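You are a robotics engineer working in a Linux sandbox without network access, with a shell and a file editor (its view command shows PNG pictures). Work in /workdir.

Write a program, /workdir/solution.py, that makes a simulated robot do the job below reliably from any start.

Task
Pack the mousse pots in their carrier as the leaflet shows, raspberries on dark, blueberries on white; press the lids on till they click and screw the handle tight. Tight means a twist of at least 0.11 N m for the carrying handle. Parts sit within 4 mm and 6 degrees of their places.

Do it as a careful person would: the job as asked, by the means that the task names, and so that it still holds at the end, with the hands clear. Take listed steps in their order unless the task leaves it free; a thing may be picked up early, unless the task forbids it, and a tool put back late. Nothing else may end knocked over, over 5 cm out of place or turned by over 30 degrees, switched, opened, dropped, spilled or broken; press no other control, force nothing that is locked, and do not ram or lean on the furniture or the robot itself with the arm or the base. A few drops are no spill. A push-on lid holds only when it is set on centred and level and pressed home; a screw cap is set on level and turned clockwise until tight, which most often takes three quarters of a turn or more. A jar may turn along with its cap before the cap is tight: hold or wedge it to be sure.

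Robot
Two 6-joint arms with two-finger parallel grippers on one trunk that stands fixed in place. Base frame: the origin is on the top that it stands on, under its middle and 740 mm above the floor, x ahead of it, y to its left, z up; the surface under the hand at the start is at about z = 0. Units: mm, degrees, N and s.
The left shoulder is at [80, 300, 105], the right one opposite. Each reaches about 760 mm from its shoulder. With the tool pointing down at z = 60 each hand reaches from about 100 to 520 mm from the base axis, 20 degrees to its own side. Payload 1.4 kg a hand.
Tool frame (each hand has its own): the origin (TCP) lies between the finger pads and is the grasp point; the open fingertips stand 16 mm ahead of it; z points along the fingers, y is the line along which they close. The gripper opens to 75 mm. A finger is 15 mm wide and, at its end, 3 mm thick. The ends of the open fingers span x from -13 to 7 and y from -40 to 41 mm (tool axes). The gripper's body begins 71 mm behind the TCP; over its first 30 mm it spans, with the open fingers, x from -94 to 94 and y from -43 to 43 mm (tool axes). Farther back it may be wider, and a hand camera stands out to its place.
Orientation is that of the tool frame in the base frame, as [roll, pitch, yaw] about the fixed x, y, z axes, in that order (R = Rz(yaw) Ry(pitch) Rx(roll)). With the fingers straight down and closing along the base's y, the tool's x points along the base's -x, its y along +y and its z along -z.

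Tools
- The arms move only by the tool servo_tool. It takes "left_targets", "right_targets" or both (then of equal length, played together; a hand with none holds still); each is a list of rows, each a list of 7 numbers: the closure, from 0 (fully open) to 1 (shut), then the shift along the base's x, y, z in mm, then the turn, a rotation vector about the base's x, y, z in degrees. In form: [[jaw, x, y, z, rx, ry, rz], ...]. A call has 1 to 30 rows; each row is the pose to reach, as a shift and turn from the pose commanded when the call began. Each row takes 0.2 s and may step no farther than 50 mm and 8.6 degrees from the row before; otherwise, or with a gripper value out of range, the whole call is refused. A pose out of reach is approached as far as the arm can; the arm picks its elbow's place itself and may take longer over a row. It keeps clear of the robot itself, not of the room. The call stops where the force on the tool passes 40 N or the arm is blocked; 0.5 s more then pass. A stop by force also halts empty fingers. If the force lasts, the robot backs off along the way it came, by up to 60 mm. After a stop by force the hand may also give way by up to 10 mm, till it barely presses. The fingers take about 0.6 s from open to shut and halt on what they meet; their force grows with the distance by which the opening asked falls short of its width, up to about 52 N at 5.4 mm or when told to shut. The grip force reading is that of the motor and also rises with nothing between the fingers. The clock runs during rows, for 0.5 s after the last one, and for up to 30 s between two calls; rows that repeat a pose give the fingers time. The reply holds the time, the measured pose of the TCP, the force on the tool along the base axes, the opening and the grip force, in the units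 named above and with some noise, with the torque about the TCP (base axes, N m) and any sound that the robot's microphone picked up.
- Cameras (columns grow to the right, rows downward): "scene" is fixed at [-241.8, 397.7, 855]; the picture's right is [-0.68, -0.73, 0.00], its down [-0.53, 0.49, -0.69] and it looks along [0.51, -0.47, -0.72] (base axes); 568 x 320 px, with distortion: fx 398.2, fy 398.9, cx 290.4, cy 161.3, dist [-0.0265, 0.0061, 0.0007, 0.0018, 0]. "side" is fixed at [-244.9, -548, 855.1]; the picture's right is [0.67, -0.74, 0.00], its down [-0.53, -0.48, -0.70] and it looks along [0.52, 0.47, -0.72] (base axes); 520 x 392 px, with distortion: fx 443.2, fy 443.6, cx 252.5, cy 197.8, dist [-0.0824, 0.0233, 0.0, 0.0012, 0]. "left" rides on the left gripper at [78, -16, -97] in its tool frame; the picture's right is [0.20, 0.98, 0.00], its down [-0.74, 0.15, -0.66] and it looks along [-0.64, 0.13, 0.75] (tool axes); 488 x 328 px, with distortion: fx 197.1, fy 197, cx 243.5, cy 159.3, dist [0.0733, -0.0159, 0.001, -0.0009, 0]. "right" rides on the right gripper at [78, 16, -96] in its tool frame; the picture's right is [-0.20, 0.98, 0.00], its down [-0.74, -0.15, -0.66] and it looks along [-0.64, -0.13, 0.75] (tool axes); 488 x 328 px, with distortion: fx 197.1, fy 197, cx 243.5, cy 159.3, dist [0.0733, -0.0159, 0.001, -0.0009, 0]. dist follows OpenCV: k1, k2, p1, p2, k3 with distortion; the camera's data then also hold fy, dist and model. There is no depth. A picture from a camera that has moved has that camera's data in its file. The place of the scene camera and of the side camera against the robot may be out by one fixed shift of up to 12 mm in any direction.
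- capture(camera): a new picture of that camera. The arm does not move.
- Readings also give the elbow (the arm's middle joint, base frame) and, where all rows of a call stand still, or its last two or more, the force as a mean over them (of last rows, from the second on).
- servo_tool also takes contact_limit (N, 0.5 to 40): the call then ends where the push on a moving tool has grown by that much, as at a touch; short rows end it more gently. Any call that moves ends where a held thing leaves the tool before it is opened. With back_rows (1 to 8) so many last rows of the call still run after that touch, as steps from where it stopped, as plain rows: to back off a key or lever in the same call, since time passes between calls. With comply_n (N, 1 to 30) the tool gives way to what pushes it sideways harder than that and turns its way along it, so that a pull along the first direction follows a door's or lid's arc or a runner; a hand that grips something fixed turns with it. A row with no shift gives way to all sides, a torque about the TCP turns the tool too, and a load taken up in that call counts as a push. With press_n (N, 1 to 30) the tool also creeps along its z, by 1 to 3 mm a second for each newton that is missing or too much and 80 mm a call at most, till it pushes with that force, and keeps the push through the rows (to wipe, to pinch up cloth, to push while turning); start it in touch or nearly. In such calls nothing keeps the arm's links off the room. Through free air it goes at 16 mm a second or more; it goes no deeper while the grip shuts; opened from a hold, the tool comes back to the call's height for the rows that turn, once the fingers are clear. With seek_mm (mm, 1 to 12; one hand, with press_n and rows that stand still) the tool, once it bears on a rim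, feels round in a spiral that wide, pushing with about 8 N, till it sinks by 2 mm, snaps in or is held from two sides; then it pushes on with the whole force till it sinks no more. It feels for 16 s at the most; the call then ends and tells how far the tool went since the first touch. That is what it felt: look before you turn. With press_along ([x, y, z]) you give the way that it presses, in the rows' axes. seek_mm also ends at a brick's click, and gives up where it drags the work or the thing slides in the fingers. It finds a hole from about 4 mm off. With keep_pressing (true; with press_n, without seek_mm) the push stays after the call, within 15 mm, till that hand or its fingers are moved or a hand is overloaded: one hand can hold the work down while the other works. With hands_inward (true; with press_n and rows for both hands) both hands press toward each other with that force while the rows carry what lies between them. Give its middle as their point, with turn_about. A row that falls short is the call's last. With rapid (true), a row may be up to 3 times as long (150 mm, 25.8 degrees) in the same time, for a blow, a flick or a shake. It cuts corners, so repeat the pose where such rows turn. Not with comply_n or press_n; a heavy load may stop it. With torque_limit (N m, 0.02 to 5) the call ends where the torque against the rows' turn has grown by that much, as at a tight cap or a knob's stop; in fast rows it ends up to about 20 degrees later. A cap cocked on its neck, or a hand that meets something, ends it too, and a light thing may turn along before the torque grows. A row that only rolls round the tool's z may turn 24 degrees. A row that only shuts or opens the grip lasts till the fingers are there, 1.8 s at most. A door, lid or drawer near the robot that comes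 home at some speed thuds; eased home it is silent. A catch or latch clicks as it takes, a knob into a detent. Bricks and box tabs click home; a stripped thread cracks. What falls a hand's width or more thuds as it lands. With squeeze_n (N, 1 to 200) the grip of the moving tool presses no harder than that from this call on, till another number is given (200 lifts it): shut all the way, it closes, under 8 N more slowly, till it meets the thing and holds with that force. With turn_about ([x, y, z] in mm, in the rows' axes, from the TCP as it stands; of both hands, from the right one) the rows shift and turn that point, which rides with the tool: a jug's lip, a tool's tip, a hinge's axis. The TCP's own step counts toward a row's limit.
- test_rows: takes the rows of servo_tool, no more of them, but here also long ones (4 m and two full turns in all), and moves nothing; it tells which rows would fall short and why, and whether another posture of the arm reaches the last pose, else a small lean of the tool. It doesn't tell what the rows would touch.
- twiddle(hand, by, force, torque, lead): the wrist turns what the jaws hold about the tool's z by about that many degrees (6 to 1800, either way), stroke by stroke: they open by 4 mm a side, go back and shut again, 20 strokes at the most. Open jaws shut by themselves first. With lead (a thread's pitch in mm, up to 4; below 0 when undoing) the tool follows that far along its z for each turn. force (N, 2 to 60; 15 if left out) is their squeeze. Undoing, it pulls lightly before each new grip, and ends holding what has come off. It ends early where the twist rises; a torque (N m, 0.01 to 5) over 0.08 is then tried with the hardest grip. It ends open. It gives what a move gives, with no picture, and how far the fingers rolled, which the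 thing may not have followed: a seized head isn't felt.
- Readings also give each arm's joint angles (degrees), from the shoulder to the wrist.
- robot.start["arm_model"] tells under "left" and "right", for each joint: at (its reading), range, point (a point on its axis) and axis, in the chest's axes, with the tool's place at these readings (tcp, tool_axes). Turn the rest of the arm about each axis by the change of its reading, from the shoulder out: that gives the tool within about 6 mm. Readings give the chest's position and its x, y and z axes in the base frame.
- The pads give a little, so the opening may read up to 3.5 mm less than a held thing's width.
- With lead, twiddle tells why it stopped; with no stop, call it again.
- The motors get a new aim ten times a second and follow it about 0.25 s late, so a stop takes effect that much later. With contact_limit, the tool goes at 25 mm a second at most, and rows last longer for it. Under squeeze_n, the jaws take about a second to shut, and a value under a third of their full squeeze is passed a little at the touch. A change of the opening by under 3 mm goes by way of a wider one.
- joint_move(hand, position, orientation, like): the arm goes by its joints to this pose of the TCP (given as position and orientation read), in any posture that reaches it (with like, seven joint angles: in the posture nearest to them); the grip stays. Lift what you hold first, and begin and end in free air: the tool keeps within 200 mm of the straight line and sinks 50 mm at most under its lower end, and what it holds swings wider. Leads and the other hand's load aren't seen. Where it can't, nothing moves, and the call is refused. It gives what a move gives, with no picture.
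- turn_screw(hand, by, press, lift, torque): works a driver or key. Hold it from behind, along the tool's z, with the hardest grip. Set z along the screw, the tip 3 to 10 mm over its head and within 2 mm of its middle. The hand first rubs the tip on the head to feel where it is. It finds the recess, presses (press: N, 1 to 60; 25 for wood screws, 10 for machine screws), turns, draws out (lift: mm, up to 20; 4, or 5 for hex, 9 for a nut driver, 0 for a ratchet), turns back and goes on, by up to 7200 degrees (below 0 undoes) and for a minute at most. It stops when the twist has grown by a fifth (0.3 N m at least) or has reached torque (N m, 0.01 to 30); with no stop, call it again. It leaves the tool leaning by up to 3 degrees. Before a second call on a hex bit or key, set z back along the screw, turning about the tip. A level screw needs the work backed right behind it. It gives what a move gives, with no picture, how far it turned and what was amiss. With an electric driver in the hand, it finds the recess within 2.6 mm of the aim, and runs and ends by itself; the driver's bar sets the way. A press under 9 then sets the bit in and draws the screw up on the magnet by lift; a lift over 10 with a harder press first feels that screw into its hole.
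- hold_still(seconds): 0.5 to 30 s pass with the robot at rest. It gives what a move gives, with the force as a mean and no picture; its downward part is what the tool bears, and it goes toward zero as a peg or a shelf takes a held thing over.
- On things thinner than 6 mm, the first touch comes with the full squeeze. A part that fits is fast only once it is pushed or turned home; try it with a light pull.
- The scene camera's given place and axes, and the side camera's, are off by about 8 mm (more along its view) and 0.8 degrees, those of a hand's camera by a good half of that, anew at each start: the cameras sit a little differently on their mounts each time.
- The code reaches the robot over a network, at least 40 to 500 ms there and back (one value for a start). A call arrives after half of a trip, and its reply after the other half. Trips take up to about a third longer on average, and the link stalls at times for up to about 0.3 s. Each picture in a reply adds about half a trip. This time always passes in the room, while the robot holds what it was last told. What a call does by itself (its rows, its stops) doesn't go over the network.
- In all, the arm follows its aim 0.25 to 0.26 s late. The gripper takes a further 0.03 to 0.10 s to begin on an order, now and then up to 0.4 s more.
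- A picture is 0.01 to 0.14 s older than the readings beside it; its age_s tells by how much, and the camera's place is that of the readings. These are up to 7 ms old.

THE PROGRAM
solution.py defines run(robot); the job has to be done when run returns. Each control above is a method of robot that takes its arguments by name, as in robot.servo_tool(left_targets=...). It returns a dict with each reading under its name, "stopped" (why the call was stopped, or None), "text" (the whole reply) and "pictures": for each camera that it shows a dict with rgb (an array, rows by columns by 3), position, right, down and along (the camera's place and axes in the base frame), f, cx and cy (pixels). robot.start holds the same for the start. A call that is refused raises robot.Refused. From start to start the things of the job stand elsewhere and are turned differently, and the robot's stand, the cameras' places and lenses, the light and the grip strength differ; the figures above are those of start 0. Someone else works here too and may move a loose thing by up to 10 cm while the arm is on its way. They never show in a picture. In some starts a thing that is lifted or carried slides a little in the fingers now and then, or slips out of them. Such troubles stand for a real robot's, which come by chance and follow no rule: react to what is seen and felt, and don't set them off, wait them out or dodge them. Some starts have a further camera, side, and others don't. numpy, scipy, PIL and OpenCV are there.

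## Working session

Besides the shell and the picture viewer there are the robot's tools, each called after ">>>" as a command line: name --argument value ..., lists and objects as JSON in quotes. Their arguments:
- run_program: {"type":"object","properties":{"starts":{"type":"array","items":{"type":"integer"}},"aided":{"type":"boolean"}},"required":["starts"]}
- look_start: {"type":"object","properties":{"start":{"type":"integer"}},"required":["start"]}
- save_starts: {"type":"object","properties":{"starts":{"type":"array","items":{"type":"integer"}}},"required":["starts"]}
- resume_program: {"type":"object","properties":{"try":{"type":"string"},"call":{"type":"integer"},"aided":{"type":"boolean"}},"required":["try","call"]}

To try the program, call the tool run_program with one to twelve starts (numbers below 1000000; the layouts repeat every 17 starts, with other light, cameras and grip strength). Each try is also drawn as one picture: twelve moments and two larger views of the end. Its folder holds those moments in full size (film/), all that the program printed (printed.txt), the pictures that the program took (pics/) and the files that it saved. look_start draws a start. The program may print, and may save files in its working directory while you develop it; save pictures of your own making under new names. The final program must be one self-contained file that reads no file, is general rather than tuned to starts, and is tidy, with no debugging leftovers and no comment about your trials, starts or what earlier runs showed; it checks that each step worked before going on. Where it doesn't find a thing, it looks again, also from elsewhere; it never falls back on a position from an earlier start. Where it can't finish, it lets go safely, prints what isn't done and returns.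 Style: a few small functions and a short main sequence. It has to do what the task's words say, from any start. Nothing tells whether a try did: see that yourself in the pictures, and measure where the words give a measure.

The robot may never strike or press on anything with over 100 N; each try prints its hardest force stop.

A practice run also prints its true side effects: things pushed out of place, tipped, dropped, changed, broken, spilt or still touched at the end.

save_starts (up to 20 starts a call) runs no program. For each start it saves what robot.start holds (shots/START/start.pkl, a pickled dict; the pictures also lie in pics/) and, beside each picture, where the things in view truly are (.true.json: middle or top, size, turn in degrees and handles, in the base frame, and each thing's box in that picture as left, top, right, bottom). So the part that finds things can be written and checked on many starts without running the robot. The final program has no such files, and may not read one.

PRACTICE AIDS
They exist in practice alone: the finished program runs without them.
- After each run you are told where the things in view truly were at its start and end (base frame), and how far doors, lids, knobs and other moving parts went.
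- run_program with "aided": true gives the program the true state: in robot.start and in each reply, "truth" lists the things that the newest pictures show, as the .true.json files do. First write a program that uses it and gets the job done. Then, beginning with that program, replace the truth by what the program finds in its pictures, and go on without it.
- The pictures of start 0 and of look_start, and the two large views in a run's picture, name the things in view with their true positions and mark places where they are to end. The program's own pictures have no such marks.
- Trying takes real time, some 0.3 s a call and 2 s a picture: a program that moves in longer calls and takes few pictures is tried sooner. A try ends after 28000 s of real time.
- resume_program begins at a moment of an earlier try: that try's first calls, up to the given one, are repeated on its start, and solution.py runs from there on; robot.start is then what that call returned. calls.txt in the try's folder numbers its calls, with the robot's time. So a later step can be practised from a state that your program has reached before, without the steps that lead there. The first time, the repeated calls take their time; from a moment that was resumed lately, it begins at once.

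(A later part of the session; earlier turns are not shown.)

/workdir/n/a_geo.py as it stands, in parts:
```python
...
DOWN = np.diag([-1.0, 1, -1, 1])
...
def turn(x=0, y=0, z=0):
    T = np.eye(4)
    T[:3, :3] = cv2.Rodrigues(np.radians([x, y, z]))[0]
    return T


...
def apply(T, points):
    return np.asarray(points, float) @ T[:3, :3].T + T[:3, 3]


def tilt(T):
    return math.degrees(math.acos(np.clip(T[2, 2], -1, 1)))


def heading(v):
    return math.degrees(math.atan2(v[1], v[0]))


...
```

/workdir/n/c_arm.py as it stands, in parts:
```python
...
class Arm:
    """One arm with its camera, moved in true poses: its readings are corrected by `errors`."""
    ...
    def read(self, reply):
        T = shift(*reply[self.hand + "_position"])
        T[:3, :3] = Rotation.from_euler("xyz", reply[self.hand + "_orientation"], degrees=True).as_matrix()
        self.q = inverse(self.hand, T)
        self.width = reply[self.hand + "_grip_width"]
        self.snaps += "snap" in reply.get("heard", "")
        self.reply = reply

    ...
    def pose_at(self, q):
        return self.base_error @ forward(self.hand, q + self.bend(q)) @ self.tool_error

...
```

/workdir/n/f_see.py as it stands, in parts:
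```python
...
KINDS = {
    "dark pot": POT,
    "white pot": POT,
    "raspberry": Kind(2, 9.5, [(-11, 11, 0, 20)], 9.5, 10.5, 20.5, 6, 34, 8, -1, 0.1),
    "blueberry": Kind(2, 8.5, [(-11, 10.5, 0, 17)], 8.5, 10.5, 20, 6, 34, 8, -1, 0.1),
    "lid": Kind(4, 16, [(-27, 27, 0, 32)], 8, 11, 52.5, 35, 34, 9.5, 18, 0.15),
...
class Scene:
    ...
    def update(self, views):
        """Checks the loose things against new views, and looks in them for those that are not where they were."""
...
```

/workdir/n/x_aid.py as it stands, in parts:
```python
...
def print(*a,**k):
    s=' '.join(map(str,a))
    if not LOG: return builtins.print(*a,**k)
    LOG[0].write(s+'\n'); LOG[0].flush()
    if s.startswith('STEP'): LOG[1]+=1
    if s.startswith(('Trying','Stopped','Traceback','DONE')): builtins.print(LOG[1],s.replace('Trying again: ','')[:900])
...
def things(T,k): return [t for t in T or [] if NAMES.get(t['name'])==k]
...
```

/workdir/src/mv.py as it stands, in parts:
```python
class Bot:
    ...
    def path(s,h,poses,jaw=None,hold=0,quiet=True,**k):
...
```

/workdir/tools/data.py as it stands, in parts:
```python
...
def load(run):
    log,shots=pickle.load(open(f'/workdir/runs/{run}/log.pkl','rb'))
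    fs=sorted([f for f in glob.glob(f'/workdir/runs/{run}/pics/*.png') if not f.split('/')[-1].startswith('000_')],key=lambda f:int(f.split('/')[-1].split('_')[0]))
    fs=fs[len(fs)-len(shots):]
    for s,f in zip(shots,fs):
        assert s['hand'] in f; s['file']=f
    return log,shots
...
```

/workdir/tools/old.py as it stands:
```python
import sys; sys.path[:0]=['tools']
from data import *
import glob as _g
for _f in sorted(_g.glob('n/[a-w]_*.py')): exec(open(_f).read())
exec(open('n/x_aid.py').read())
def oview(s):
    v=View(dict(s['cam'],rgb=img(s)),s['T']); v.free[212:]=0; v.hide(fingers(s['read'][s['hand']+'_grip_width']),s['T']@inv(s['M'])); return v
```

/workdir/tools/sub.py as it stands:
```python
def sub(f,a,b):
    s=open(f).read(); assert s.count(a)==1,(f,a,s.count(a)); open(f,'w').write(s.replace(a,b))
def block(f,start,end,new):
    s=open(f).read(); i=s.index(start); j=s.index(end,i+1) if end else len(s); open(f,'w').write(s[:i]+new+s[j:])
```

>>> run_program --starts '[0,1,5,7,10,13,15,16]' --aided true

```text
start 0: the program ran to its end; ended at 1890 s after 1657 calls; force stops 0; side effects: none; picture: runs/022_start0/film.png
truly, at the start (base frame, mm): pot carrier middle [220.0, -115.0, 33.0], turned -113.0 degrees; dark mousse pot middle [443.0, 116.0, 44.0], turned -54.0 degrees; raspberry middle [386.0, 242.0, 25.0], turned -23.0 degrees; white mousse pot middle [115.0, 149.0, 26.0], turned 85.0 degrees; blueberry middle [317.0, 284.0, 24.0], turned 116.0 degrees; white mousse pot middle [329.0, 169.0, 44.0], turned -59.0 degrees; blueberry middle [242.0, 190.0, 24.0], turned 178.0 degrees; dark mousse pot middle [397.0, -59.0, 44.0], turned -4.0 degrees; raspberry middle [490.0, -177.0, 25.0], turned -174.0 degrees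; dome lid middle [490.0, -263.0, 31.0], turned -108.0 degrees; dome lid middle [483.0, -110.0, 31.0], turned 54.0 degrees; dome lid middle [499.0, -414.0, 31.0], turned 30.0 degrees; dome lid middle [287.0, -381.0, 31.0], turned -133.0 degrees; carrying handle middle [378.0, -305.0, 72.0], turned 68.0 degrees; maple board middle [351.0, -76.0, 8.0], turned -89.0 degrees; mousse pot leaflet middle [637.0, -50.0, 133.0], turned -90.0 degrees
truly, at the end (base frame, mm): pot carrier middle [219.0, -114.0, 33.0], turned -117.0 degrees; dark mousse pot middle [153.0, -136.0, 52.0], turned -112.0 degrees; raspberry middle [155.0, -137.0, 83.0], turned -92.0 degrees; white mousse pot middle [197.0, -49.0, 52.0], turned -117.0 degrees; blueberry middle [239.0, -179.0, 82.0], turned -10.0 degrees; white mousse pot middle [239.0, -181.0, 52.0], turned -102.0 degrees; blueberry middle [197.0, -49.0, 82.0], turned -172.0 degrees; dark mousse pot middle [284.0, -94.0, 52.0], turned 149.0 degrees; raspberry middle [284.0, -93.0, 83.0], turned -150.0 degrees; dome lid middle [239.0, -181.0, 89.0], turned -83.0 degrees; dome lid middle [153.0, -136.0, 89.0], turned 85.0 degrees; dome lid middle [197.0, -49.0, 89.0], turned 88.0 degrees; dome lid middle [284.0, -94.0, 89.0], turned -110.0 degrees; carrying handle middle [219.0, -114.0, 96.0], turned 110.0 degrees
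1 the dark pot slipped out of the fingers.
7 the blueberry doesn't sit in its place.
8 what looked like a blueberry is none.
8 the blueberry doesn't sit in its place.
14 DONE

start 1: the program ran to its end; ended at 1422 s after 1155 calls; force stops 0; side effects: none; picture: runs/022_start1/film.png
truly, at the start (base frame, mm): pot carrier middle [364.0, -29.0, 33.0], turned 93.0 degrees; dark mousse pot middle [431.0, 106.0, 44.0], turned -89.0 degrees; raspberry middle [327.0, 149.0, 25.0], turned 2.0 degrees; white mousse pot middle [495.0, 216.0, 44.0], turned 14.0 degrees; blueberry middle [235.0, 22.0, 24.0], turned 38.0 degrees; white mousse pot middle [401.0, 333.0, 35.0], turned -94.0 degrees; blueberry middle [302.0, 342.0, 9.0], turned 35.0 degrees; dark mousse pot middle [220.0, 299.0, 44.0], turned -67.0 degrees; raspberry middle [156.0, 6.0, 10.0], turned -138.0 degrees; dome lid middle [248.0, -354.0, 31.0], turned 88.0 degrees; dome lid middle [456.0, -202.0, 31.0], turned -13.0 degrees; dome lid middle [380.0, -259.0, 31.0], turned 92.0 degrees; dome lid middle [198.0, -63.0, 31.0], turned -23.0 degrees; carrying handle middle [390.0, -350.0, 72.0], turned 26.0 degrees; maple board middle [353.0, -65.0, 8.0], turned -89.0 degrees; mousse pot leaflet middle [631.0, -115.0, 133.0], turned -90.0 degrees
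truly, at the end (base frame, mm): pot carrier middle [364.0, -29.0, 33.0], turned 93.0 degrees; dark mousse pot middle [409.0, 21.0, 52.0], turned -87.0 degrees; raspberry middle [410.0, 20.0, 83.0], turned -3.0 degrees; white mousse pot middle [414.0, -76.0, 52.0], turned -21.0 degrees; blueberry middle [314.0, 16.0, 82.0], turned 6.0 degrees; white mousse pot middle [312.0, 16.0, 52.0], turned 170.0 degrees; blueberry middle [415.0, -79.0, 82.0], turned -31.0 degrees; dark mousse pot middle [317.0, -82.0, 52.0], turned -146.0 degrees; raspberry middle [318.0, -82.0, 83.0], turned -161.0 degrees; dome lid middle [409.0, 21.0, 89.0], turned 170.0 degrees; dome lid middle [312.0, 16.0, 89.0], turned 29.0 degrees; dome lid middle [317.0, -82.0, 89.0], turned 75.0 degrees; dome lid middle [414.0, -76.0, 89.0], turned -50.0 degrees; carrying handle middle [364.0, -29.0, 96.0], turned 82.0 degrees
7 the blueberry is no longer where it was.
14 DONE

start 5: the program ran to its end; ended at 1559 s after 1240 calls; force stops 0; side effects: none; picture: runs/022_start5/film.png
truly, at the start (base frame, mm): pot carrier middle [229.0, 226.0, 33.0], turned -99.0 degrees; dark mousse pot middle [474.0, 367.0, 44.0], turned -50.0 degrees; raspberry middle [274.0, 532.0, 25.0], turned -116.0 degrees; white mousse pot middle [201.0, 401.0, 44.0], turned -108.0 degrees; blueberry middle [452.0, 582.0, 24.0], turned 124.0 degrees; white mousse pot middle [196.0, 677.0, 26.0], turned -168.0 degrees; blueberry middle [154.0, 511.0, 9.0], turned 79.0 degrees; dark mousse pot middle [391.0, 363.0, 44.0], turned -169.0 degrees; raspberry middle [355.0, 292.0, 25.0], turned 166.0 degrees; dome lid middle [481.0, 240.0, 31.0], turned -4.0 degrees; dome lid middle [373.0, -58.0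, 31.0], turned 139.0 degrees; dome lid middle [556.0, -39.0, 16.0], turned 113.0 degrees; dome lid middle [179.0, -18.0, 26.0], turned 58.0 degrees; carrying handle middle [490.0, 59.0, 72.0], turned 81.0 degrees; maple board middle [353.0, 240.0, 8.0], turned -90.0 degrees; mousse pot leaflet middle [633.0, 241.0, 133.0], turned -89.0 degrees
truly, at the end (base frame, mm): pot carrier middle [229.0, 226.0, 33.0], turned -99.0 degrees; dark mousse pot middle [172.0, 186.0, 52.0], turned -84.0 degrees; raspberry middle [172.0, 187.0, 83.0], turned 162.0 degrees; white mousse pot middle [188.0, 282.0, 52.0], turned -152.0 degrees; blueberry middle [189.0, 282.0, 82.0], turned 115.0 degrees; white mousse pot middle [268.0, 171.0, 52.0], turned 145.0 degrees; blueberry middle [269.0, 171.0, 82.0], turned -9.0 degrees; dark mousse pot middle [284.0, 267.0, 52.0], turned 175.0 degrees; raspberry middle [284.0, 269.0, 83.0], turned 155.0 degrees; dome lid middle [268.0, 171.0, 89.0], turned -23.0 degrees; dome lid middle [172.0, 186.0, 89.0], turned 157.0 degrees; dome lid middle [188.0, 282.0, 89.0], turned 117.0 degrees; dome lid middle [284.0, 267.0, 89.0], turned 86.0 degrees; carrying handle middle [229.0, 226.0, 96.0], turned 92.0 degrees
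3 the white pot is no longer where it was.
14 DONE

start 7: the program ran to its end; ended at 1535 s after 1115 calls; force stops 0; side effects: none; picture: runs/022_start7/film.png
truly, at the start (base frame, mm): pot carrier middle [268.0, -106.0, 33.0], turned 101.0 degrees; dark mousse pot middle [342.0, 110.0, 44.0], turned -150.0 degrees; white mousse pot middle [329.0, 289.0, 44.0], turned 150.0 degrees; blueberry middle [303.0, 37.0, 24.0], turned -15.0 degrees; white mousse pot middle [226.0, 35.0, 44.0], turned 178.0 degrees; blueberry middle [480.0, 272.0, 24.0], turned -157.0 degrees; dark mousse pot middle [221.0, 349.0, 29.0], turned 167.0 degrees; raspberry middle [347.0, 210.0, 25.0], turned -149.0 degrees; dome lid middle [541.0, -330.0, 24.0], turned -72.0 degrees; dome lid middle [373.0, -424.0, 31.0], turned -70.0 degrees; dome lid middle [428.0, -52.0, 31.0], turned 101.0 degrees; dome lid middle [479.0, -150.0, 31.0], turned 126.0 degrees; carrying handle middle [334.0, -337.0, 72.0], turned -160.0 degrees; maple board middle [354.0, -75.0, 8.0], turned -89.0 degrees; mousse pot leaflet middle [640.0, -60.0, 133.0], turned -90.0 degrees
truly, at the end (base frame, mm): pot carrier middle [267.0, -106.0, 33.0], turned 101.0 degrees; dark mousse pot middle [227.0, -163.0, 52.0], turned 179.0 degrees; raspberry middle [228.0, -163.0, 83.0], turned 126.0 degrees; white mousse pot middle [325.0, -144.0, 52.0], turned 102.0 degrees; blueberry middle [329.0, -143.0, 82.0], turned -59.0 degrees; white mousse pot middle [209.0, -68.0, 52.0], turned 171.0 degrees; blueberry middle [208.0, -70.0, 82.0], turned 136.0 degrees; dark mousse pot middle [305.0, -50.0, 52.0], turned 76.0 degrees; dome lid middle [325.0, -144.0, 89.0], turned -38.0 degrees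; dome lid middle [227.0, -163.0, 89.0], turned 88.0 degrees; dome lid middle [209.0, -68.0, 89.0], turned 132.0 degrees; dome lid middle [305.0, -50.0, 89.0], turned 149.0 degrees; carrying handle middle [267.0, -106.0, 96.0], turned -109.0 degrees
12 what looked like a lid is none.
14 DONE

start 10: the program ran to its end; ended at 1908 s after 1137 calls; force stops 1, the hardest at 40 N; side effects: none; picture: runs/022_start10/film.png
truly, at the start (base frame, mm): pot carrier middle [333.0, -89.0, 33.0], turned -92.0 degrees; dark mousse pot middle [134.0, 56.0, 26.0], turned -97.0 degrees; raspberry middle [398.0, 97.0, 25.0], turned -92.0 degrees; white mousse pot middle [462.0, 47.0, 44.0], turned -111.0 degrees; blueberry middle [338.0, 191.0, 24.0], turned -89.0 degrees; white mousse pot middle [266.0, 271.0, 44.0], turned 156.0 degrees; blueberry middle [447.0, 242.0, 24.0], turned -100.0 degrees; dark mousse pot middle [346.0, 306.0, 29.0], turned -24.0 degrees; raspberry middle [209.0, -128.0, 25.0], turned -20.0 degrees; dome lid middle [463.0, -431.0, 31.0], turned 177.0 degrees; dome lid middle [405.0, -345.0, 31.0], turned 36.0 degrees; dome lid middle [289.0, -219.0, 31.0], turned -82.0 degrees; dome lid middle [379.0, -435.0, 31.0], turned -158.0 degrees; carrying handle middle [501.0, -128.0, 72.0], turned 38.0 degrees; maple board middle [353.0, -90.0, 8.0], turned -92.0 degrees; mousse pot leaflet middle [640.0, -110.0, 133.0], turned -90.0 degrees
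truly, at the end (base frame, mm): pot carrier middle [332.0, -89.0, 33.0], turned -92.0 degrees; dark mousse pot middle [280.0, -137.0, 52.0], turned 19.0 degrees; raspberry middle [382.0, -45.0, 83.0], turned -105.0 degrees; white mousse pot middle [378.0, -141.0, 52.0], turned -114.0 degrees; blueberry middle [286.0, -40.0, 82.0], turned -121.0 degrees; white mousse pot middle [285.0, -39.0, 52.0], turned 103.0 degrees; blueberry middle [379.0, -143.0, 82.0], turned -148.0 degrees; dark mousse pot middle [382.0, -43.0, 52.0], turned -67.0 degrees; raspberry middle [282.0, -138.0, 83.0], turned -2.0 degrees; dome lid middle [280.0, -137.0, 89.0], turned -132.0 degrees; dome lid middle [378.0, -141.0, 89.0], turned 66.0 degrees; dome lid middle [382.0, -43.0, 89.0], turned -109.0 degrees; dome lid middle [285.0, -39.0, 89.0], turned -95.0 degrees; carrying handle middle [332.0, -89.0, 96.0], turned 58.0 degrees
2 the fingers missed the dark pot.
14 DONE

start 13: the program ran to its end; ended at 1530 s after 1181 calls; force stops 0; side effects: none; picture: runs/022_start13/film.png
truly, at the start (base frame, mm): pot carrier middle [395.0, -89.0, 33.0], turned -166.0 degrees; dark mousse pot middle [227.0, 302.0, 29.0], turned 86.0 degrees; raspberry middle [226.0, 66.0, 25.0], turned -166.0 degrees; white mousse pot middle [166.0, 229.0, 29.0], turned -91.0 degrees; blueberry middle [202.0, -180.0, 24.0], turned -129.0 degrees; white mousse pot middle [383.0, 231.0, 44.0], turned 87.0 degrees; blueberry middle [341.0, 116.0, 24.0], turned 108.0 degrees; dark mousse pot middle [305.0, 298.0, 29.0], turned -6.0 degrees; raspberry middle [211.0, -75.0, 25.0], turned -31.0 degrees; dome lid middle [179.0, -386.0, 26.0], turned 75.0 degrees; dome lid middle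 [245.0, -282.0, 31.0], turned 5.0 degrees; dome lid middle [459.0, -383.0, 31.0], turned 7.0 degrees; dome lid middle [354.0, -293.0, 31.0], turned 176.0 degrees; carrying handle middle [291.0, -469.0, 72.0], turned 52.0 degrees; maple board middle [353.0, -110.0, 8.0], turned -90.0 degrees; mousse pot leaflet middle [629.0, -94.0, 133.0], turned -91.0 degrees
truly, at the end (base frame, mm): pot carrier middle [395.0, -89.0, 33.0], turned -166.0 degrees; dark mousse pot middle [335.0, -53.0, 52.0], turned 12.0 degrees; raspberry middle [334.0, -55.0, 83.0], turned 176.0 degrees; white mousse pot middle [430.0, -31.0, 52.0], turned -131.0 degrees; blueberry middle [360.0, -150.0, 82.0], turned -178.0 degrees; white mousse pot middle [358.0, -149.0, 52.0], turned 46.0 degrees; blueberry middle [430.0, -29.0, 82.0], turned 81.0 degrees; dark mousse pot middle [453.0, -126.0, 52.0], turned -126.0 degrees; raspberry middle [454.0, -126.0, 83.0], turned -75.0 degrees; dome lid middle [358.0, -149.0, 89.0], turned 92.0 degrees; dome lid middle [335.0, -53.0, 89.0], turned 62.0 degrees; dome lid middle [430.0, -31.0, 89.0], turned 57.0 degrees; dome lid middle [453.0, -126.0, 89.0], turned -159.0 degrees; carrying handle middle [395.0, -89.0, 96.0], turned 124.0 degrees
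1 a pose is beyond the left arm's reach.
1 the dark pot is no longer where it was.
1 a pose is beyond the left arm's reach.
14 DONE

start 15: the program ran to its end; ended at 2298 s after 1621 calls; force stops 0; side effects: none; picture: runs/022_start15/film.png
truly, at the start (base frame, mm): pot carrier middle [333.0, 39.0, 33.0], turned -90.0 degrees; dark mousse pot middle [214.0, 440.0, 35.0], turned 72.0 degrees; raspberry middle [498.0, 144.0, 25.0], turned 170.0 degrees; white mousse pot middle [168.0, 228.0, 29.0], turned 0.0 degrees; blueberry middle [370.0, 190.0, 24.0], turned -127.0 degrees; white mousse pot middle [385.0, 395.0, 44.0], turned -103.0 degrees; blueberry middle [529.0, 279.0, 9.0], turned -148.0 degrees; dark mousse pot middle [158.0, 315.0, 29.0], turned 70.0 degrees; raspberry middle [313.0, 443.0, 10.0], turned 118.0 degrees; dome lid middle [415.0, -304.0, 31.0], turned -161.0 degrees; dome lid middle [349.0, -181.0, 31.0], turned -166.0 degrees; dome lid middle [196.0, 60.0, 31.0], turned 91.0 degrees; dome lid middle [502.0, -268.0, 31.0], turned 18.0 degrees; carrying handle middle [165.0, -120.0, 57.0], turned 27.0 degrees; maple board middle [353.0, 39.0, 8.0], turned -90.0 degrees; mousse pot leaflet middle [630.0, 34.0, 133.0], turned -90.0 degrees
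truly, at the end (base frame, mm): pot carrier middle [332.0, 41.0, 33.0], turned -91.0 degrees; dark mousse pot middle [381.0, 89.0, 52.0], turned -30.0 degrees; raspberry middle [282.0, -11.0, 83.0], turned 128.0 degrees; white mousse pot middle [284.0, 89.0, 52.0], turned -40.0 degrees; blueberry middle [282.0, 89.0, 82.0], turned -165.0 degrees; white mousse pot middle [380.0, -9.0, 52.0], turned -179.0 degrees; blueberry middle [379.0, -9.0, 82.0], turned 172.0 degrees; dark mousse pot middle [282.0, -9.0, 52.0], turned -79.0 degrees; raspberry middle [381.0, 90.0, 83.0], turned 39.0 degrees; dome lid middle [380.0, -9.0, 89.0], turned -108.0 degrees; dome lid middle [381.0, 89.0, 89.0], turned -141.0 degrees; dome lid middle [282.0, -9.0, 89.0], turned 114.0 degrees; dome lid middle [284.0, 89.0, 89.0], turned 49.0 degrees; carrying handle middle [332.0, 41.0, 96.0], turned 67.0 degrees
2 what looked like a dark pot is none.
2 what looked like a dark pot is none.
2 what looked like a dark pot is none.
2 what looked like a dark pot is none.
2 what looked like a dark pot is none.
2 what looked like a dark pot is none.
2 what looked like a dark pot is none.
2 what looked like a dark pot is none.
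2 what looked like a dark pot is none.
2 what looked like a dark pot is none.
4 what looked like a white pot is none.
7 the blueberry doesn't sit in its place.
14 DONE

start 16: the program ran to its end; ended at 1898 s after 1429 calls; force stops 0; side effects: none; picture: runs/022_start16/film.png
truly, at the start (base frame, mm): pot carrier middle [333.0, -60.0, 33.0], turned -90.0 degrees; dark mousse pot middle [512.0, 217.0, 44.0], turned -145.0 degrees; raspberry middle [246.0, 305.0, 25.0], turned 10.0 degrees; white mousse pot middle [421.0, 113.0, 44.0], turned 29.0 degrees; blueberry middle [317.0, 303.0, 24.0], turned 133.0 degrees; white mousse pot middle [130.0, 48.0, 26.0], turned 90.0 degrees; blueberry middle [306.0, 139.0, 24.0], turned -145.0 degrees; dark mousse pot middle [417.0, 304.0, 44.0], turned 76.0 degrees; raspberry middle [501.0, -45.0, 25.0], turned -140.0 degrees; dome lid middle [218.0, -203.0, 31.0], turned 34.0 degrees; dome lid middle [459.0, -204.0, 31.0], turned -102.0 degrees; dome lid middle [472.0, -118.0, 31.0], turned 167.0 degrees; dome lid middle [327.0, -243.0, 31.0], turned 160.0 degrees; carrying handle middle [452.0, -361.0, 72.0], turned 85.0 degrees; maple board middle [353.0, -60.0, 8.0], turned -90.0 degrees; mousse pot leaflet middle [648.0, -58.0, 133.0], turned -90.0 degrees
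truly, at the end (base frame, mm): pot carrier middle [333.0, -60.0, 33.0], turned -90.0 degrees; raspberry middle [284.0, -111.0, 83.0], turned -72.0 degrees; white mousse pot middle [283.0, -12.0, 52.0], turned 1.0 degrees; blueberry middle [382.0, -111.0, 82.0], turned 82.0 degrees; white mousse pot middle [381.0, -109.0, 52.0], turned -165.0 degrees; blueberry middle [284.0, -13.0, 82.0], turned -170.0 degrees; dark mousse pot middle [381.0, -12.0, 52.0], turned 26.0 degrees; raspberry middle [381.0, -13.0, 83.0], turned -128.0 degrees; dome lid middle [381.0, -12.0, 89.0], turned 12.0 degrees; dome lid middle [283.0, -12.0, 89.0], turned -54.0 degrees; dome lid middle [381.0, -109.0, 89.0], turned 167.0 degrees; dome lid middle [283.0, -110.0, 89.0], turned -179.0 degrees; carrying handle middle [495.0, -257.0, 24.0], turned -116.0 degrees
2 the left arm was held up on its way.
2 the left arm was held up on its way.
2 the left arm was held up on its way.
13 the handle slipped out of the fingers.
13 what looked like a handle is none.
13 what looked like a handle is none.
13 what looked like a handle is none.
13 what looked like a handle is none.
13 what looked like a handle is none.
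13 what looked like a handle is none.
13 what looked like a handle is none.
13 what looked like a handle is none.
13 what looked like a handle is none.
13 what looked like a handle is none.
13 what looked like a handle is none.
13 Stopped: a handle could not be packed. Not done: handle, tightening the handle.
```

```bash
cd /workdir; for s in 0 1 5 7 10 13 15 16; do echo "== $s"; awk '/^STEP/{k=$2 $3} / off /{print k,$0}' runs/022_start$s/log.txt | grep berry | sed "s/[(',]//g; s/  */ /g; s/berry[-0-9]*//" | tr '\n' ';'; echo; grep -c leant runs/022_start$s/log.txt; done
```

```text
== 0
rasp off 0.8 true [0. 0.] z83.0 T0;rasp off 1.5 true [2. 0.] z83.0 T0;blue off 3.3 true [-2. -2.] z82.0 T0;blue off 1.0 true [0. 0.] z82.0 T0;blue off 3.8 true [-3. -3.] z82.0 T0;blue off 1.2 true [0. 1.] z82.0 T0;
0
== 1
rasp off 1.4 true [ 1. -2.] z83.0 T0;rasp off 1.1 true [ 2. -1.] z83.0 T0;blue off 2.6 true [ 3. -1.] z82.0 T0;blue off 2.9 true [ 2. -2.] z82.0 T0;
0
== 5
rasp off 1.5 true [0. 2.] z83.0 T0;rasp off 1.4 true [0. 1.] z83.0 T0;blue off 1.1 true [1. 0.] z82.0 T0;blue off 0.9 true [ 1. -1.] z82.0 T0;
0
== 7
rasp off 0.2 true [0. 0.] z83.0 T0;rasp off 0.2 true [0. 0.] z83.0 T0;blue off 1.8 true [-1. -2.] z82.0 T0;blue off 2.2 true [2. 0.] z82.0 T0;
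0
== 10
rasp off 2.1 true [ 0. -2.] z83.0 T0;rasp off 2.2 true [ 2. -1.] z83.0 T0;blue off 1.2 true [ 1. -1.] z82.0 T0;blue off 2.4 true [ 1. -2.] z82.0 T0;
0
== 13
rasp off 0.9 true [1. 0.] z83.0 T0;rasp off 2.0 true [-1. -1.] z83.0 T0;blue off 1.4 true [-1. 1.] z82.0 T0;blue off 1.9 true [ 2. -1.] z82.0 T0;
21
== 15
rasp off 0.9 true [-1. 1.] z83.0 T0;rasp off 1.8 true [ 1. -2.] z83.0 T0;blue off 4.3 true [4. 0.] z82.0 T0;blue off 1.2 true [-1. 1.] z82.0 T0;blue off 0.9 true [-1. 0.] z82.0 T0;
0
== 16
rasp off 0.8 true [-1. -1.] z83.0 T0;rasp off 1.3 true [ 1. -1.] z83.0 T0;blue off 2.0 true [ 1. -2.] z82.0 T0;blue off 2.7 true [ 1. -2.] z82.0 T0;
0
```

View /workdir/runs/022_start1/film.png

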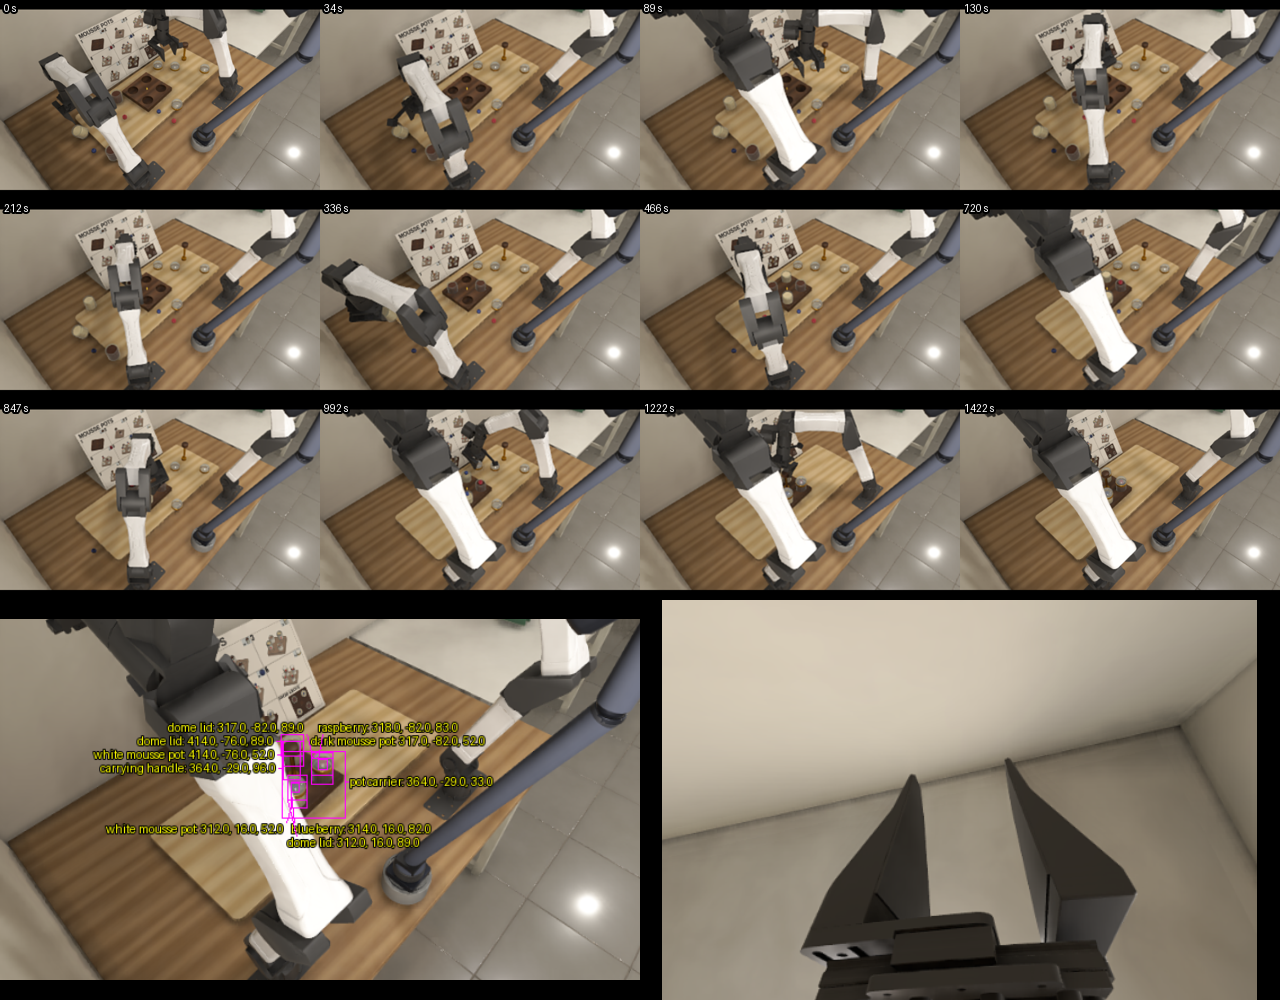

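```bash
cd /workdir && export OMP_NUM_THREADS=1 && cat > tools/n1.py <<'EOF'
# history of berry offsets (truth) and carrier pose by step
import pickle,sys,numpy as np,re
for run in sys.argv[1:]:
    d=pickle.load(open(f'runs/{run}/data.pkl','rb'))
    steps=[int(l.split()[-1]) for l in open(f'runs/{run}/log.txt') if l.startswith('STEP (')]
    H={}
    for v in d['views']:
        T=v['truth'] or []; s=sum(v['n']>x for x in steps)
        for t in T:
            if 'carrier' in t['name']: k='C'; val=(*map(int,t['centre'][:2]),int(t['yaw']))
            elif 'berry' in t['name'] and 80<t['centre'][2]<85:
                P=[p for p in T if 'mousse pot' in p['name'] and np.hypot(*np.subtract(t['centre'],p['centre'])[:2])<9]
                if not P: continue
                k=(t['name'][0],*np.sign(np.subtract(P[0]['centre'],H['C'][-1][1]))[:2]); val=tuple(map(int,np.subtract(t['centre'],P[0]['centre'])[:2]))
            else: continue
            h=H.setdefault(k,[])
            if not h or h[-1][1]!=val: h.append((s,val))
    print(run)
    for k,h in H.items(): print('  ',k[0],' '.join(f"{s}:{','.join(map(str,v))}" for s,v in h))
EOF
python3 tools/n1.py 022_start{0,1,5,7,10,13,15,16}; HIDE="carrier s" ./lg 022_start0 7 | head -40
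```

```text
022_start0
   C 0:220,-115,-113 1:219,-114,-113 12:220,-114,-113
   r 5:0,0 13:0,1
   r 6:2,0 12:1,-1 13:2,0
   b 7:-2,-2 7:0,0 12:1,0 13:1,-1
   b 8:-3,-3 8:0,1 10:1,1 12:0,1
022_start1
   C 0:364,-29,93
   r 5:1,-2 11:1,-1 13:1,-2
   r 6:2,-1 10:1,-1 12:1,0 13:1,-1
   b 7:3,-1 9:3,0 13:2,0
   b 8:2,-2 10:1,-3 13:1,-2
022_start5
   C 0:229,226,-99
   r 5:0,2
   r 6:0,1 12:1,1
   b 7:1,0 9:1,-1
   b 8:1,-1 9:1,0 13:0,0
022_start7
   C 0:268,-106,101 13:269,-106,101
   r 5:0,0 10:1,0 11:0,0
   r 6:0,0 12:1,0 12:0,-1
   b 7:-1,-2 9:0,-1
   b 8:2,0 10:4,0 13:3,1
022_start10
   C 0:333,-89,-92
   r 5:0,-2
   r 6:2,-1 11:2,0 12:2,-1
   b 7:1,-1 13:0,-1
   b 8:1,-2
022_start13
   C 0:395,-89,-166
   r 5:1,0
   r 6:-1,-1 12:-1,-2 13:0,-2
   b 7:-1,1 9:0,2 13:0,1
   b 8:2,-1 13:2,0
022_start15
   C 0:333,39,-90 13:332,40,-90
   r 5:-1,1 13:0,0
   r 6:1,-2 12:0,-2 13:1,-1
   b 7:4,0 7:2,1 7:-1,1 9:-1,0
   b 8:-1,0 11:-2,0 13:-1,1
022_start16
   C 0:333,-60,-90
   r 5:-1,-1 11:0,-1
   r 6:1,-1
   b 7:1,-2 9:1,-1
   b 8:1,-2
STEP ('blueberry', (49, 49)) 921
 v102 seen [242.7 191.3 24.1] T0.0 s0.83 | err [0.7 1.3 0.1] T0
 plan left cost 3.4 lean 15 room 22 inset 0 goal [194. -47. 73.] tip 0 n 21 [-33. -18. 139. 41. -0. -0.] [-71. 16. 91. 54. -2. 5.]
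 v103 hover [241.6 191.5 24.3] T0.0 s0.93 | err [-0.4 1.5 0.3] T0
 #962 t1010 entry [ 0.2 -0.3 -0.3 -0.2 -0.1 0.1] F [0.6, 0.3, 0.9] w 41.8 
 #964 t1014 round [-0.1 -0.5 -0.4 -0. -0.1 -0.1] F [0.1, -0.1, 0.5] w 41.8 
 #965 t1017 grip [-0.1 -0.6 -0.4 -0.1 -0.1 -0. ] F [0.7, 0.4, -0.4] w 19.6 
 v104 gripped [241.3 191. 24.3] T0.0 s0.93 | err [-0.7 1. 0.3] T0
 local s0.77 [192.97 -48.47 72.56] [-0.36 0.63 -0.11]
 v106 held 0.83/0.83 [-0.1 -0.1 0.1 0. 0. 0. ] [192.2 -49.1 127. ] T0.1 s0.93 | err [0.2 1.9 2. ] T0
 local s0.69 [193.68 -49.1 72.95] [-0.29 0.36 0. ]
 #982 t1034 entry [ 0. 0.2 -0.3 0.1 0. 0. ] F [-0.6, 0.3, -0.6] w 19.6 
 #983 t1036 lip [-0. 0.1 1.3 -0.1 -0. 0. ] F [-0.2, -1.5, 2.6] w 19.6 
 #984 t1036 down [-0.1 0.1 1.3 -0.1 -0. -0.1] F [0.1, -0.4, 1.7] w 19.6 
 v109 seat [192.1 -50. 82.1] T0.0 s0.88 | err [1.1 2. 0.1] T0
 local s0.49 [193.34 -47.04 73.5 ] [-0.59 0.45 0.5 ]
 off 3.3 true [-2. -2.] z82.0 T0
Trying again: the blueberry doesn't sit in its place.
 v115 seen [192.4 -50.6 82.2] T0.0 s0.87 | err [1.4 1.4 0.2] T0
 plan left cost 2.9 lean 20 room 8 inset 0 goal [195. -49. 73.] tip 0 n 6 [-69. 15. 92. 56. -17. 54.] [-71. 12. 97. 47. 1. -5.]
 v116 hover [193.5 -50.5 82.4] T0.0 s0.86 | err [2.5 1.5 0.4] T0
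 #1051 t1129 entry [-1. 2. -0.8 0.5 0.3 0. ] F [-0.7, 0.8, 0.0] w 28.6 
 #1053 t1132 round [ 0.3 0.2 -0.4 -0. -0.1 -0. ] F [0.4, -0.3, -0.4] w 28.6 
 #1054 t1134 grip [ 0.3 0.3 -0.6 -0. -0.1 0.1] F [0.0, 0.3, 0.2] w 19.6 
 v117 gripped [193.6 -50.5 82.4] T0.0 s0.86 | err [2.6 1.5 0.4] T0
 local s0.85 [193.85 -48.45 72.87] [-0.45 0.76 0.1 ]
 v119 held 0.80/0.80 [-0.3 0.1 -0.5 0. -0. -0. ] [194.4 -50.1 127.1] T0.2 s0.86 | err [0.4 1.9 2.1] T0
 local s0.66 [194.13 -49.26 72.92] [-0.32 0.57 0.12]
 #1066 t1147 entry [-0.2 0.2 0.6 -0. -0.3 -0. ] F [0.1, 0.0, 0.4] w 19.6 
 #1067 t1148 lip [-0.1 0.8 1.2 -0.1 -0.1 0. ] F [1.4, 0.1, -0.3] w 19.6 
 #1069 t1150 down [-0.1 0.5 1. 0. -0. 0. ] F [-0.3, 0.2, -0.7] w 19.6 
 v122 seat [193.6 -48. 82.2] T0.0 s0.88 | err [0.6 2. 0.2] T0
 local s0.50 [193.27 -47.17 73.64] [-0.68 0.47 0.47]
 off 1.0 true [0. 0.] z82.0 T0
```

```bash
cd /workdir && export OMP_NUM_THREADS=1 && cat > tools/n2.py <<'EOF'
# berry placement: release shift in the tool's horizontal axes
from ds import *
import re
for run in sys.argv[1:]:
    d=pickle.load(open(f'runs/{run}/data.pkl','rb')); C=pickle.load(open(f'runs/{run}/calls.pkl','rb')); arms={}
    for x in d['arms']: a=Arm.__new__(Arm); a.__dict__.update(x); arms[a.hand]=a
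    V=d['views']; n0=V[0]['n']-[i for i,c in enumerate(C) if c and c[0]=='capture'][0]
    for i,v in enumerate(V):
        if v['tag'] and v['tag'][0]=='held' and 'berry' in v['tag'][1] and V[i+1]['tag'] and V[i+1]['tag'][0]=='seat':
            k=v['tag'][1]; a=arms[v['hand']]; a.snaps=0; P=a.pose_at(v['q']); c=apply(v['tag'][2],(0,0,KINDS[k].middle))
            near=lambda w,ks,c: np.array(min([t['centre'] for k in ks for t in things(w['truth'],k)] or [[np.nan]*3],key=lambda p:norm((p-c)[:2])))
            b0=near(v,[k],c); b1=near(V[i+1],[k],c); p0=near(v,['dark pot','white pot'],c); p1=near(V[i+1],['dark pot','white pot'],c)
            L=[]
            for n in range(v['n']+1,V[i+1]['n']):
                name,kw,r=C[n-n0]
                if name=='servo_tool': a.read(r); L.append((a.pose,a.width,np.array(r[a.hand+'_ft_force'])))
            j=[m for m,l in enumerate(L) if l[1]>v['width']+1][0]; R=turn(z=heading(P[:,1])-90)[:3,:3]; h=apply(inv(P),c)
            down=apply(L[j-1][0],h); s=apply(V[i+3]['tag'][2],(0,0,KINDS[k].middle))
            f=lambda x:(x@R)[:2].round(1)
            print(run[-2:],k[0],a.hand[0],'lean%d'%tilt(DOWN@P),'final',f(b1-p1),'pre',f(b0+down-c-p0),'shift',f(b1-(b0+down-c)),'vis',f(s-down),'open',((apply(L[j][0],h)-down)@R).round(1),'up',f(apply(L[j+1][0],h)-down),'w',L[j][1],'pot',f(p1-p0))
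EOF
python3 tools/n2.py 022_start{0,1,5,7,10,13,15,16} | sed 's/  */ /g; s/\[ /[/g; s/ \]/]/g' | sort -k2,2 -s
```

```text
t0 b l lean15 final [1.3 -2.5] pre [0.9 0.3] shift [0.5 -2.8] vis [0.7 -1.9] open [0.1 -0.1 -0.1] up [-0.5 0.] w 23.5 pot [0. 0.]
t0 b l lean19 final [0. 0.] pre [0.9 0.3] shift [-0.9 -0.3] vis [-0.8 -0.] open [0.6 -0.3 -0.6] up [0.7 -0.6] w 23.5 pot [0. 0.]
t0 b l lean25 final [2.1 -3.7] pre [1.8 0.5] shift [1.2 -4.4] vis [1.4 -2.8] open [0.1 -0.4 0.3] up [1.6 -0.4] w 23.5 pot [1. -0.3]
t0 b r lean30 final [0.4 0.9] pre [0.3 -0.2] shift [0.1 1.1] vis [-0.4 0.5] open [-0.1 0.1 -0.] up [0.4 -0.4] w 23.8 pot [0. 0.]
t1 b r lean19 final [1. -3.] pre [1. -0.9] shift [0. -2.1] vis [-0.2 -1.] open [-0. -0.3 0.] up [0.3 -1.] w 23.7 pot [0. 0.]
t1 b l lean24 final [2.8 0.1] pre [1.9 1.2] shift [0.9 -1.1] vis [-0.4 -1.3] open [0.8 -0.4 0.3] up [0.6 -0.3] w 23.7 pot [0. 0.]
t5 b l lean20 final [0.9 -0.4] pre [0.4 -0.2] shift [0.5 -0.1] vis [-1.1 -0.2] open [0. -0. 0.] up [0.1 0.4] w 23.5 pot [0. 0.]
t5 b l lean14 final [1.4 -0.4] pre [1.5 -0.5] shift [-0.1 0.2] vis [-0.4 0.4] open [-0. -0.1 -0.] up [-0.2 0.2] w 23.6 pot [0. 0.]
t7 b l lean14 final [1.5 -1.6] pre [1.1 0.6] shift [-0.1 -1.] vis [-0.2 -0.] open [0. 0.9 0.1] up [-0.5 1.] w 23.5 pot [-0.6 1.3]
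t7 b r lean15 final [1.7 -1.] pre [0.7 -0.3] shift [1.4 -2.1] vis [1.3 -0.9] open [0.7 -0.1 -1.2] up [1.2 -0.1] w 23.0 pot [0.4 -1.4]
10 b l lean15 final [1.4 0.2] pre [1.5 -0.1] shift [-0.1 0.3] vis [-0.8 1.1] open [-0. 0. -0.4] up [1.2 1.5] w 23.5 pot [0. 0.]
10 b l lean31 final [2.2 -0.4] pre [2.6 1.1] shift [-0.4 -1.4] vis [0.3 -0.4] open [-0.4 -0.1 -0.4] up [-1.5 -0.2] w 23.5 pot [0. 0.]
13 b r lean19 final [-0.3 1.4] pre [0.9 0.1] shift [-1.2 1.3] vis [-1.2 0.3] open [-0. 0. 0.] up [0.8 -0.2] w 23.8 pot [0. 0.]
13 b r lean14 final [1.4 -1.7] pre [1.1 0.2] shift [0.3 -1.9] vis [1. -0.7] open [0. 0.1 -0.8] up [0.1 -0.8] w 23.5 pot [0. 0.]
15 b l lean14 final [3.1 2.6] pre [4. -0.1] shift [-1. 2.7] vis [0.5 1.5] open [-0.1 0.1 0.] up [-1.3 0.1] w 24.5 pot [0. 0.]
15 b r lean24 final [0.4 1.4] pre [0.4 0.4] shift [-0.1 1.] vis [-2.6 0.] open [0. -0.1 -0.9] up [0.8 -0.2] w 23.8 pot [0. 0.]
15 b l lean29 final [-0.8 -0.6] pre [0.2 -0.1] shift [-0.3 -1.4] vis [-4.4 -0.9] open [0.2 -0.6 -0.2] up [0.2 -0.4] w 23.5 pot [0.6 -0.8]
16 b l lean14 final [2.2 -0.1] pre [2.7 0.2] shift [-0.5 -0.3] vis [-0.6 -0.6] open [-0.1 -1. -1.4] up [0.7 0.1] w 24.2 pot [0. 0.]
16 b l lean24 final [2.2 -0.5] pre [2.6 -0.4] shift [-0.4 -0.1] vis [-0.1 1.1] open [-0. -0.2 -0.] up [1.7 1.6] w 23.4 pot [0. 0.]
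t0 r r lean20 final [0. 0.] pre [0.8 -0.4] shift [-0.8 0.4] vis [-0.9 0.2] open [-0.1 0.3 -0.1] up [-0.1 -1.1] w 25.1 pot [0. 0.]
t0 r l lean20 final [0.6 1.9] pre [1.3 0.5] shift [-0.7 1.5] vis [-1.6 -0.4] open [-1. 0.6 -0.1] up [-1. 0.6] w 25.5 pot [0. 0.]
t1 r l lean19 final [2. -1.] pre [2.2 0.6] shift [-0.2 -1.5] vis [-0.7 0.2] open [-1. -0.2 -0.1] up [-0.2 1.] w 26.0 pot [0. 0.]
t1 r r lean14 final [0.8 -2.1] pre [1. -0.4] shift [-0.3 -1.7] vis [-0.4 -1.7] open [0.1 0.2 -0.4] up [0. -0.3] w 25.9 pot [0. 0.]
t5 r l lean10 final [-0.3 2.] pre [-0.3 -0.7] shift [0. 2.7] vis [-0.4 1.2] open [-0.1 -0.1 -0.2] up [-0.3 -0.7] w 24.4 pot [0. 0.]
t5 r l lean15 final [-0.6 0.8] pre [-0.5 -0.5] shift [-0.1 1.2] vis [-1.2 0.9] open [0. 0.2 0.4] up [0.9 -0.8] w 25.9 pot [0. 0.]
t7 r l lean19 final [0. 0.] pre [1. -0.2] shift [-1. 0.2] vis [-1.7 0.5] open [0. -0.1 -0.] up [0.5 0.1] w 25.7 pot [0. 0.]
t7 r l lean24 final [0. 0.] pre [0.7 0.6] shift [-0.7 -0.6] vis [-1.4 0.2] open [0. 0. 0.] up [0.3 0.2] w 25.2 pot [0. 0.]
10 r l lean19 final [1.4 -1.5] pre [1.9 0.7] shift [-0.6 -2.1] vis [-1.3 -0.1] open [-0.7 -0. -0.7] up [0.3 0.3] w 26.0 pot [0. 0.]
10 r r lean19 final [1. -2.] pre [1.1 0.8] shift [-0.1 -2.8] vis [-0.1 -2.6] open [-0.1 -0. 0.] up [0.1 -0.6] w 24.5 pot [0. 0.]
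13 r r lean19 final [0.9 -0.4] pre [1.8 -0.5] shift [0. -0.3] vis [0.2 0.3] open [-1.2 0.2 -0.5] up [-1.5 0.6] w 25.8 pot [0.9 -0.4]
13 r r lean15 final [-1.4 -0.] pre [-0.9 0.2] shift [-0.5 -0.3] vis [-2. -0.3] open [0.1 -0.1 0.1] up [-0.3 -0.9] w 25.5 pot [0. 0.]
15 r l lean14 final [-1.4 0.4] pre [-1.1 0.7] shift [-0.2 -0.3] vis [-2.4 0.9] open [0. 0.4 -0.1] up [0.2 1.3] w 25.8 pot [0. 0.]
15 r l lean19 final [2.2 -0.5] pre [1.5 -0.7] shift [-0.7 0.] vis [-1.3 -0.2] open [-0.2 -0.1 -0.1] up [-9.8 0.5] w 25.8 pot [-1.4 -0.1]
16 r l lean29 final [0.1 -1.4] pre [0.5 -0.1] shift [-0.4 -1.3] vis [-2.2 0.2] open [-0. 0.3 -0.1] up [2. 0.9] w 25.3 pot [0. 0.]
16 r l lean20 final [1.4 0.4] pre [2.3 -0.2] shift [-1. 0.6] vis [-1.4 0.1] open [-0.8 -0.1 1.6] up [-3.7 0.9] w 24.3 pot [0. 0.]
```

```bash
cd /workdir && export OMP_NUM_THREADS=1 && python3 - <<'EOF'
import sys; sys.path[:0]=['tools']
from sub import *
s=open('tools/n2.py').read()
i=s.index("            print(run")
s=s[:i]+"""            print(k[0],'z%.1f'%((b0+down-c-b1)[2]),'y%.1f'%f(b1-(b0+down-c))[1],'vis%.1f'%f(s-down)[1],'x%.1f'%f(b0+down-c-p0)[0],'ez%.1f'%(c-b0)[2],run[-2:],a.hand[0])\n"""
open('tools/n3.py','w').write(s)
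EOF
python3 tools/n3.py 022_start{0,1,5,7,10,13,15,16} 021_start14| sort -t z -k2 -g | paste - -
```

```text
b z-1.3 y-0.3 vis-0.0 x0.9 ez2.1 t0 l	b z-1.2 y-0.1 vis1.1 x2.6 ez2.4 16 l
b z-1.0 y-2.8 vis-1.9 x0.9 ez2.0 t0 l	b z-1.0 y1.0 vis0.0 x0.4 ez2.6 15 r
b z-0.9 y-2.1 vis-1.0 x1.0 ez1.5 t1 r	b z-0.7 y-0.3 vis-0.6 x2.7 ez2.9 16 l
r z-0.7 y0.0 vis-0.2 x1.5 ez2.4 15 l	b z-0.6 y-1.9 vis-0.7 x1.1 ez1.4 13 r
r z-0.5 y0.4 vis0.2 x0.8 ez1.0 t0 r	b z-0.4 y-1.0 vis-0.0 x1.1 ez2.1 t7 l
b z-0.3 y-1.4 vis-0.9 x0.2 ez1.5 15 l	b z-0.3 y-2.1 vis-0.9 x0.7 ez0.7 t7 r
r z-0.3 y-0.3 vis0.3 x1.8 ez1.2 13 r	b z-0.2 y0.3 vis1.1 x1.5 ez2.1 10 l
b z-0.1 y2.7 vis1.5 x4.0 ez0.8 15 l	r z-0.1 y-0.3 vis-0.3 x-0.9 ez1.6 13 r
r z-0.1 y2.7 vis1.2 x-0.3 ez-0.1 t5 l	b z0.0 y-1.1 vis-1.3 x1.9 ez0.3 t1 l
b z0.1 y1.1 vis0.5 x0.3 ez0.9 t0 r	r z0.1 y-0.3 vis0.9 x-1.1 ez0.4 15 l
r z0.1 y-0.6 vis0.2 x0.7 ez1.7 t7 l	r z0.1 y-1.5 vis0.2 x2.2 ez0.8 t1 l
r z0.1 y-1.7 vis-1.7 x1.0 ez1.1 t1 r	r z0.1 y-2.8 vis-2.6 x1.1 ez0.4 10 r
r z0.1 y0.9 vis-0.3 x0.1 ez0.0 14 l	r z0.1 y1.5 vis-0.4 x1.3 ez0.5 t0 l
b z0.2 y-4.4 vis-2.8 x1.8 ez0.6 t0 l	r z0.2 y-1.3 vis0.2 x0.5 ez1.4 16 l
r z0.2 y-2.1 vis-0.1 x1.9 ez1.2 10 l	r z0.2 y0.5 vis0.8 x0.7 ez0.5 14 r
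b z0.3 y0.2 vis0.4 x1.5 ez0.4 t5 l	r z0.3 y0.2 vis0.5 x1.0 ez1.3 t7 l
r z0.3 y0.8 vis-0.4 x1.0 ez-0.1 14 l	b z0.5 y-1.4 vis-0.4 x2.6 ez1.1 10 l
r z0.5 y0.6 vis0.1 x2.3 ez2.3 16 l	b z0.8 y1.3 vis0.3 x0.9 ez0.5 13 r
r z1.2 y-1.0 vis-0.8 x2.0 ez-0.6 14 r	r z1.7 y0.7 vis-0.8 x0.1 ez-0.8 14 l
r z1.9 y1.2 vis0.9 x-0.5 ez-1.0 t5 l	b z2.1 y-0.1 vis-0.2 x0.4 ez-0.8 t5 l
```

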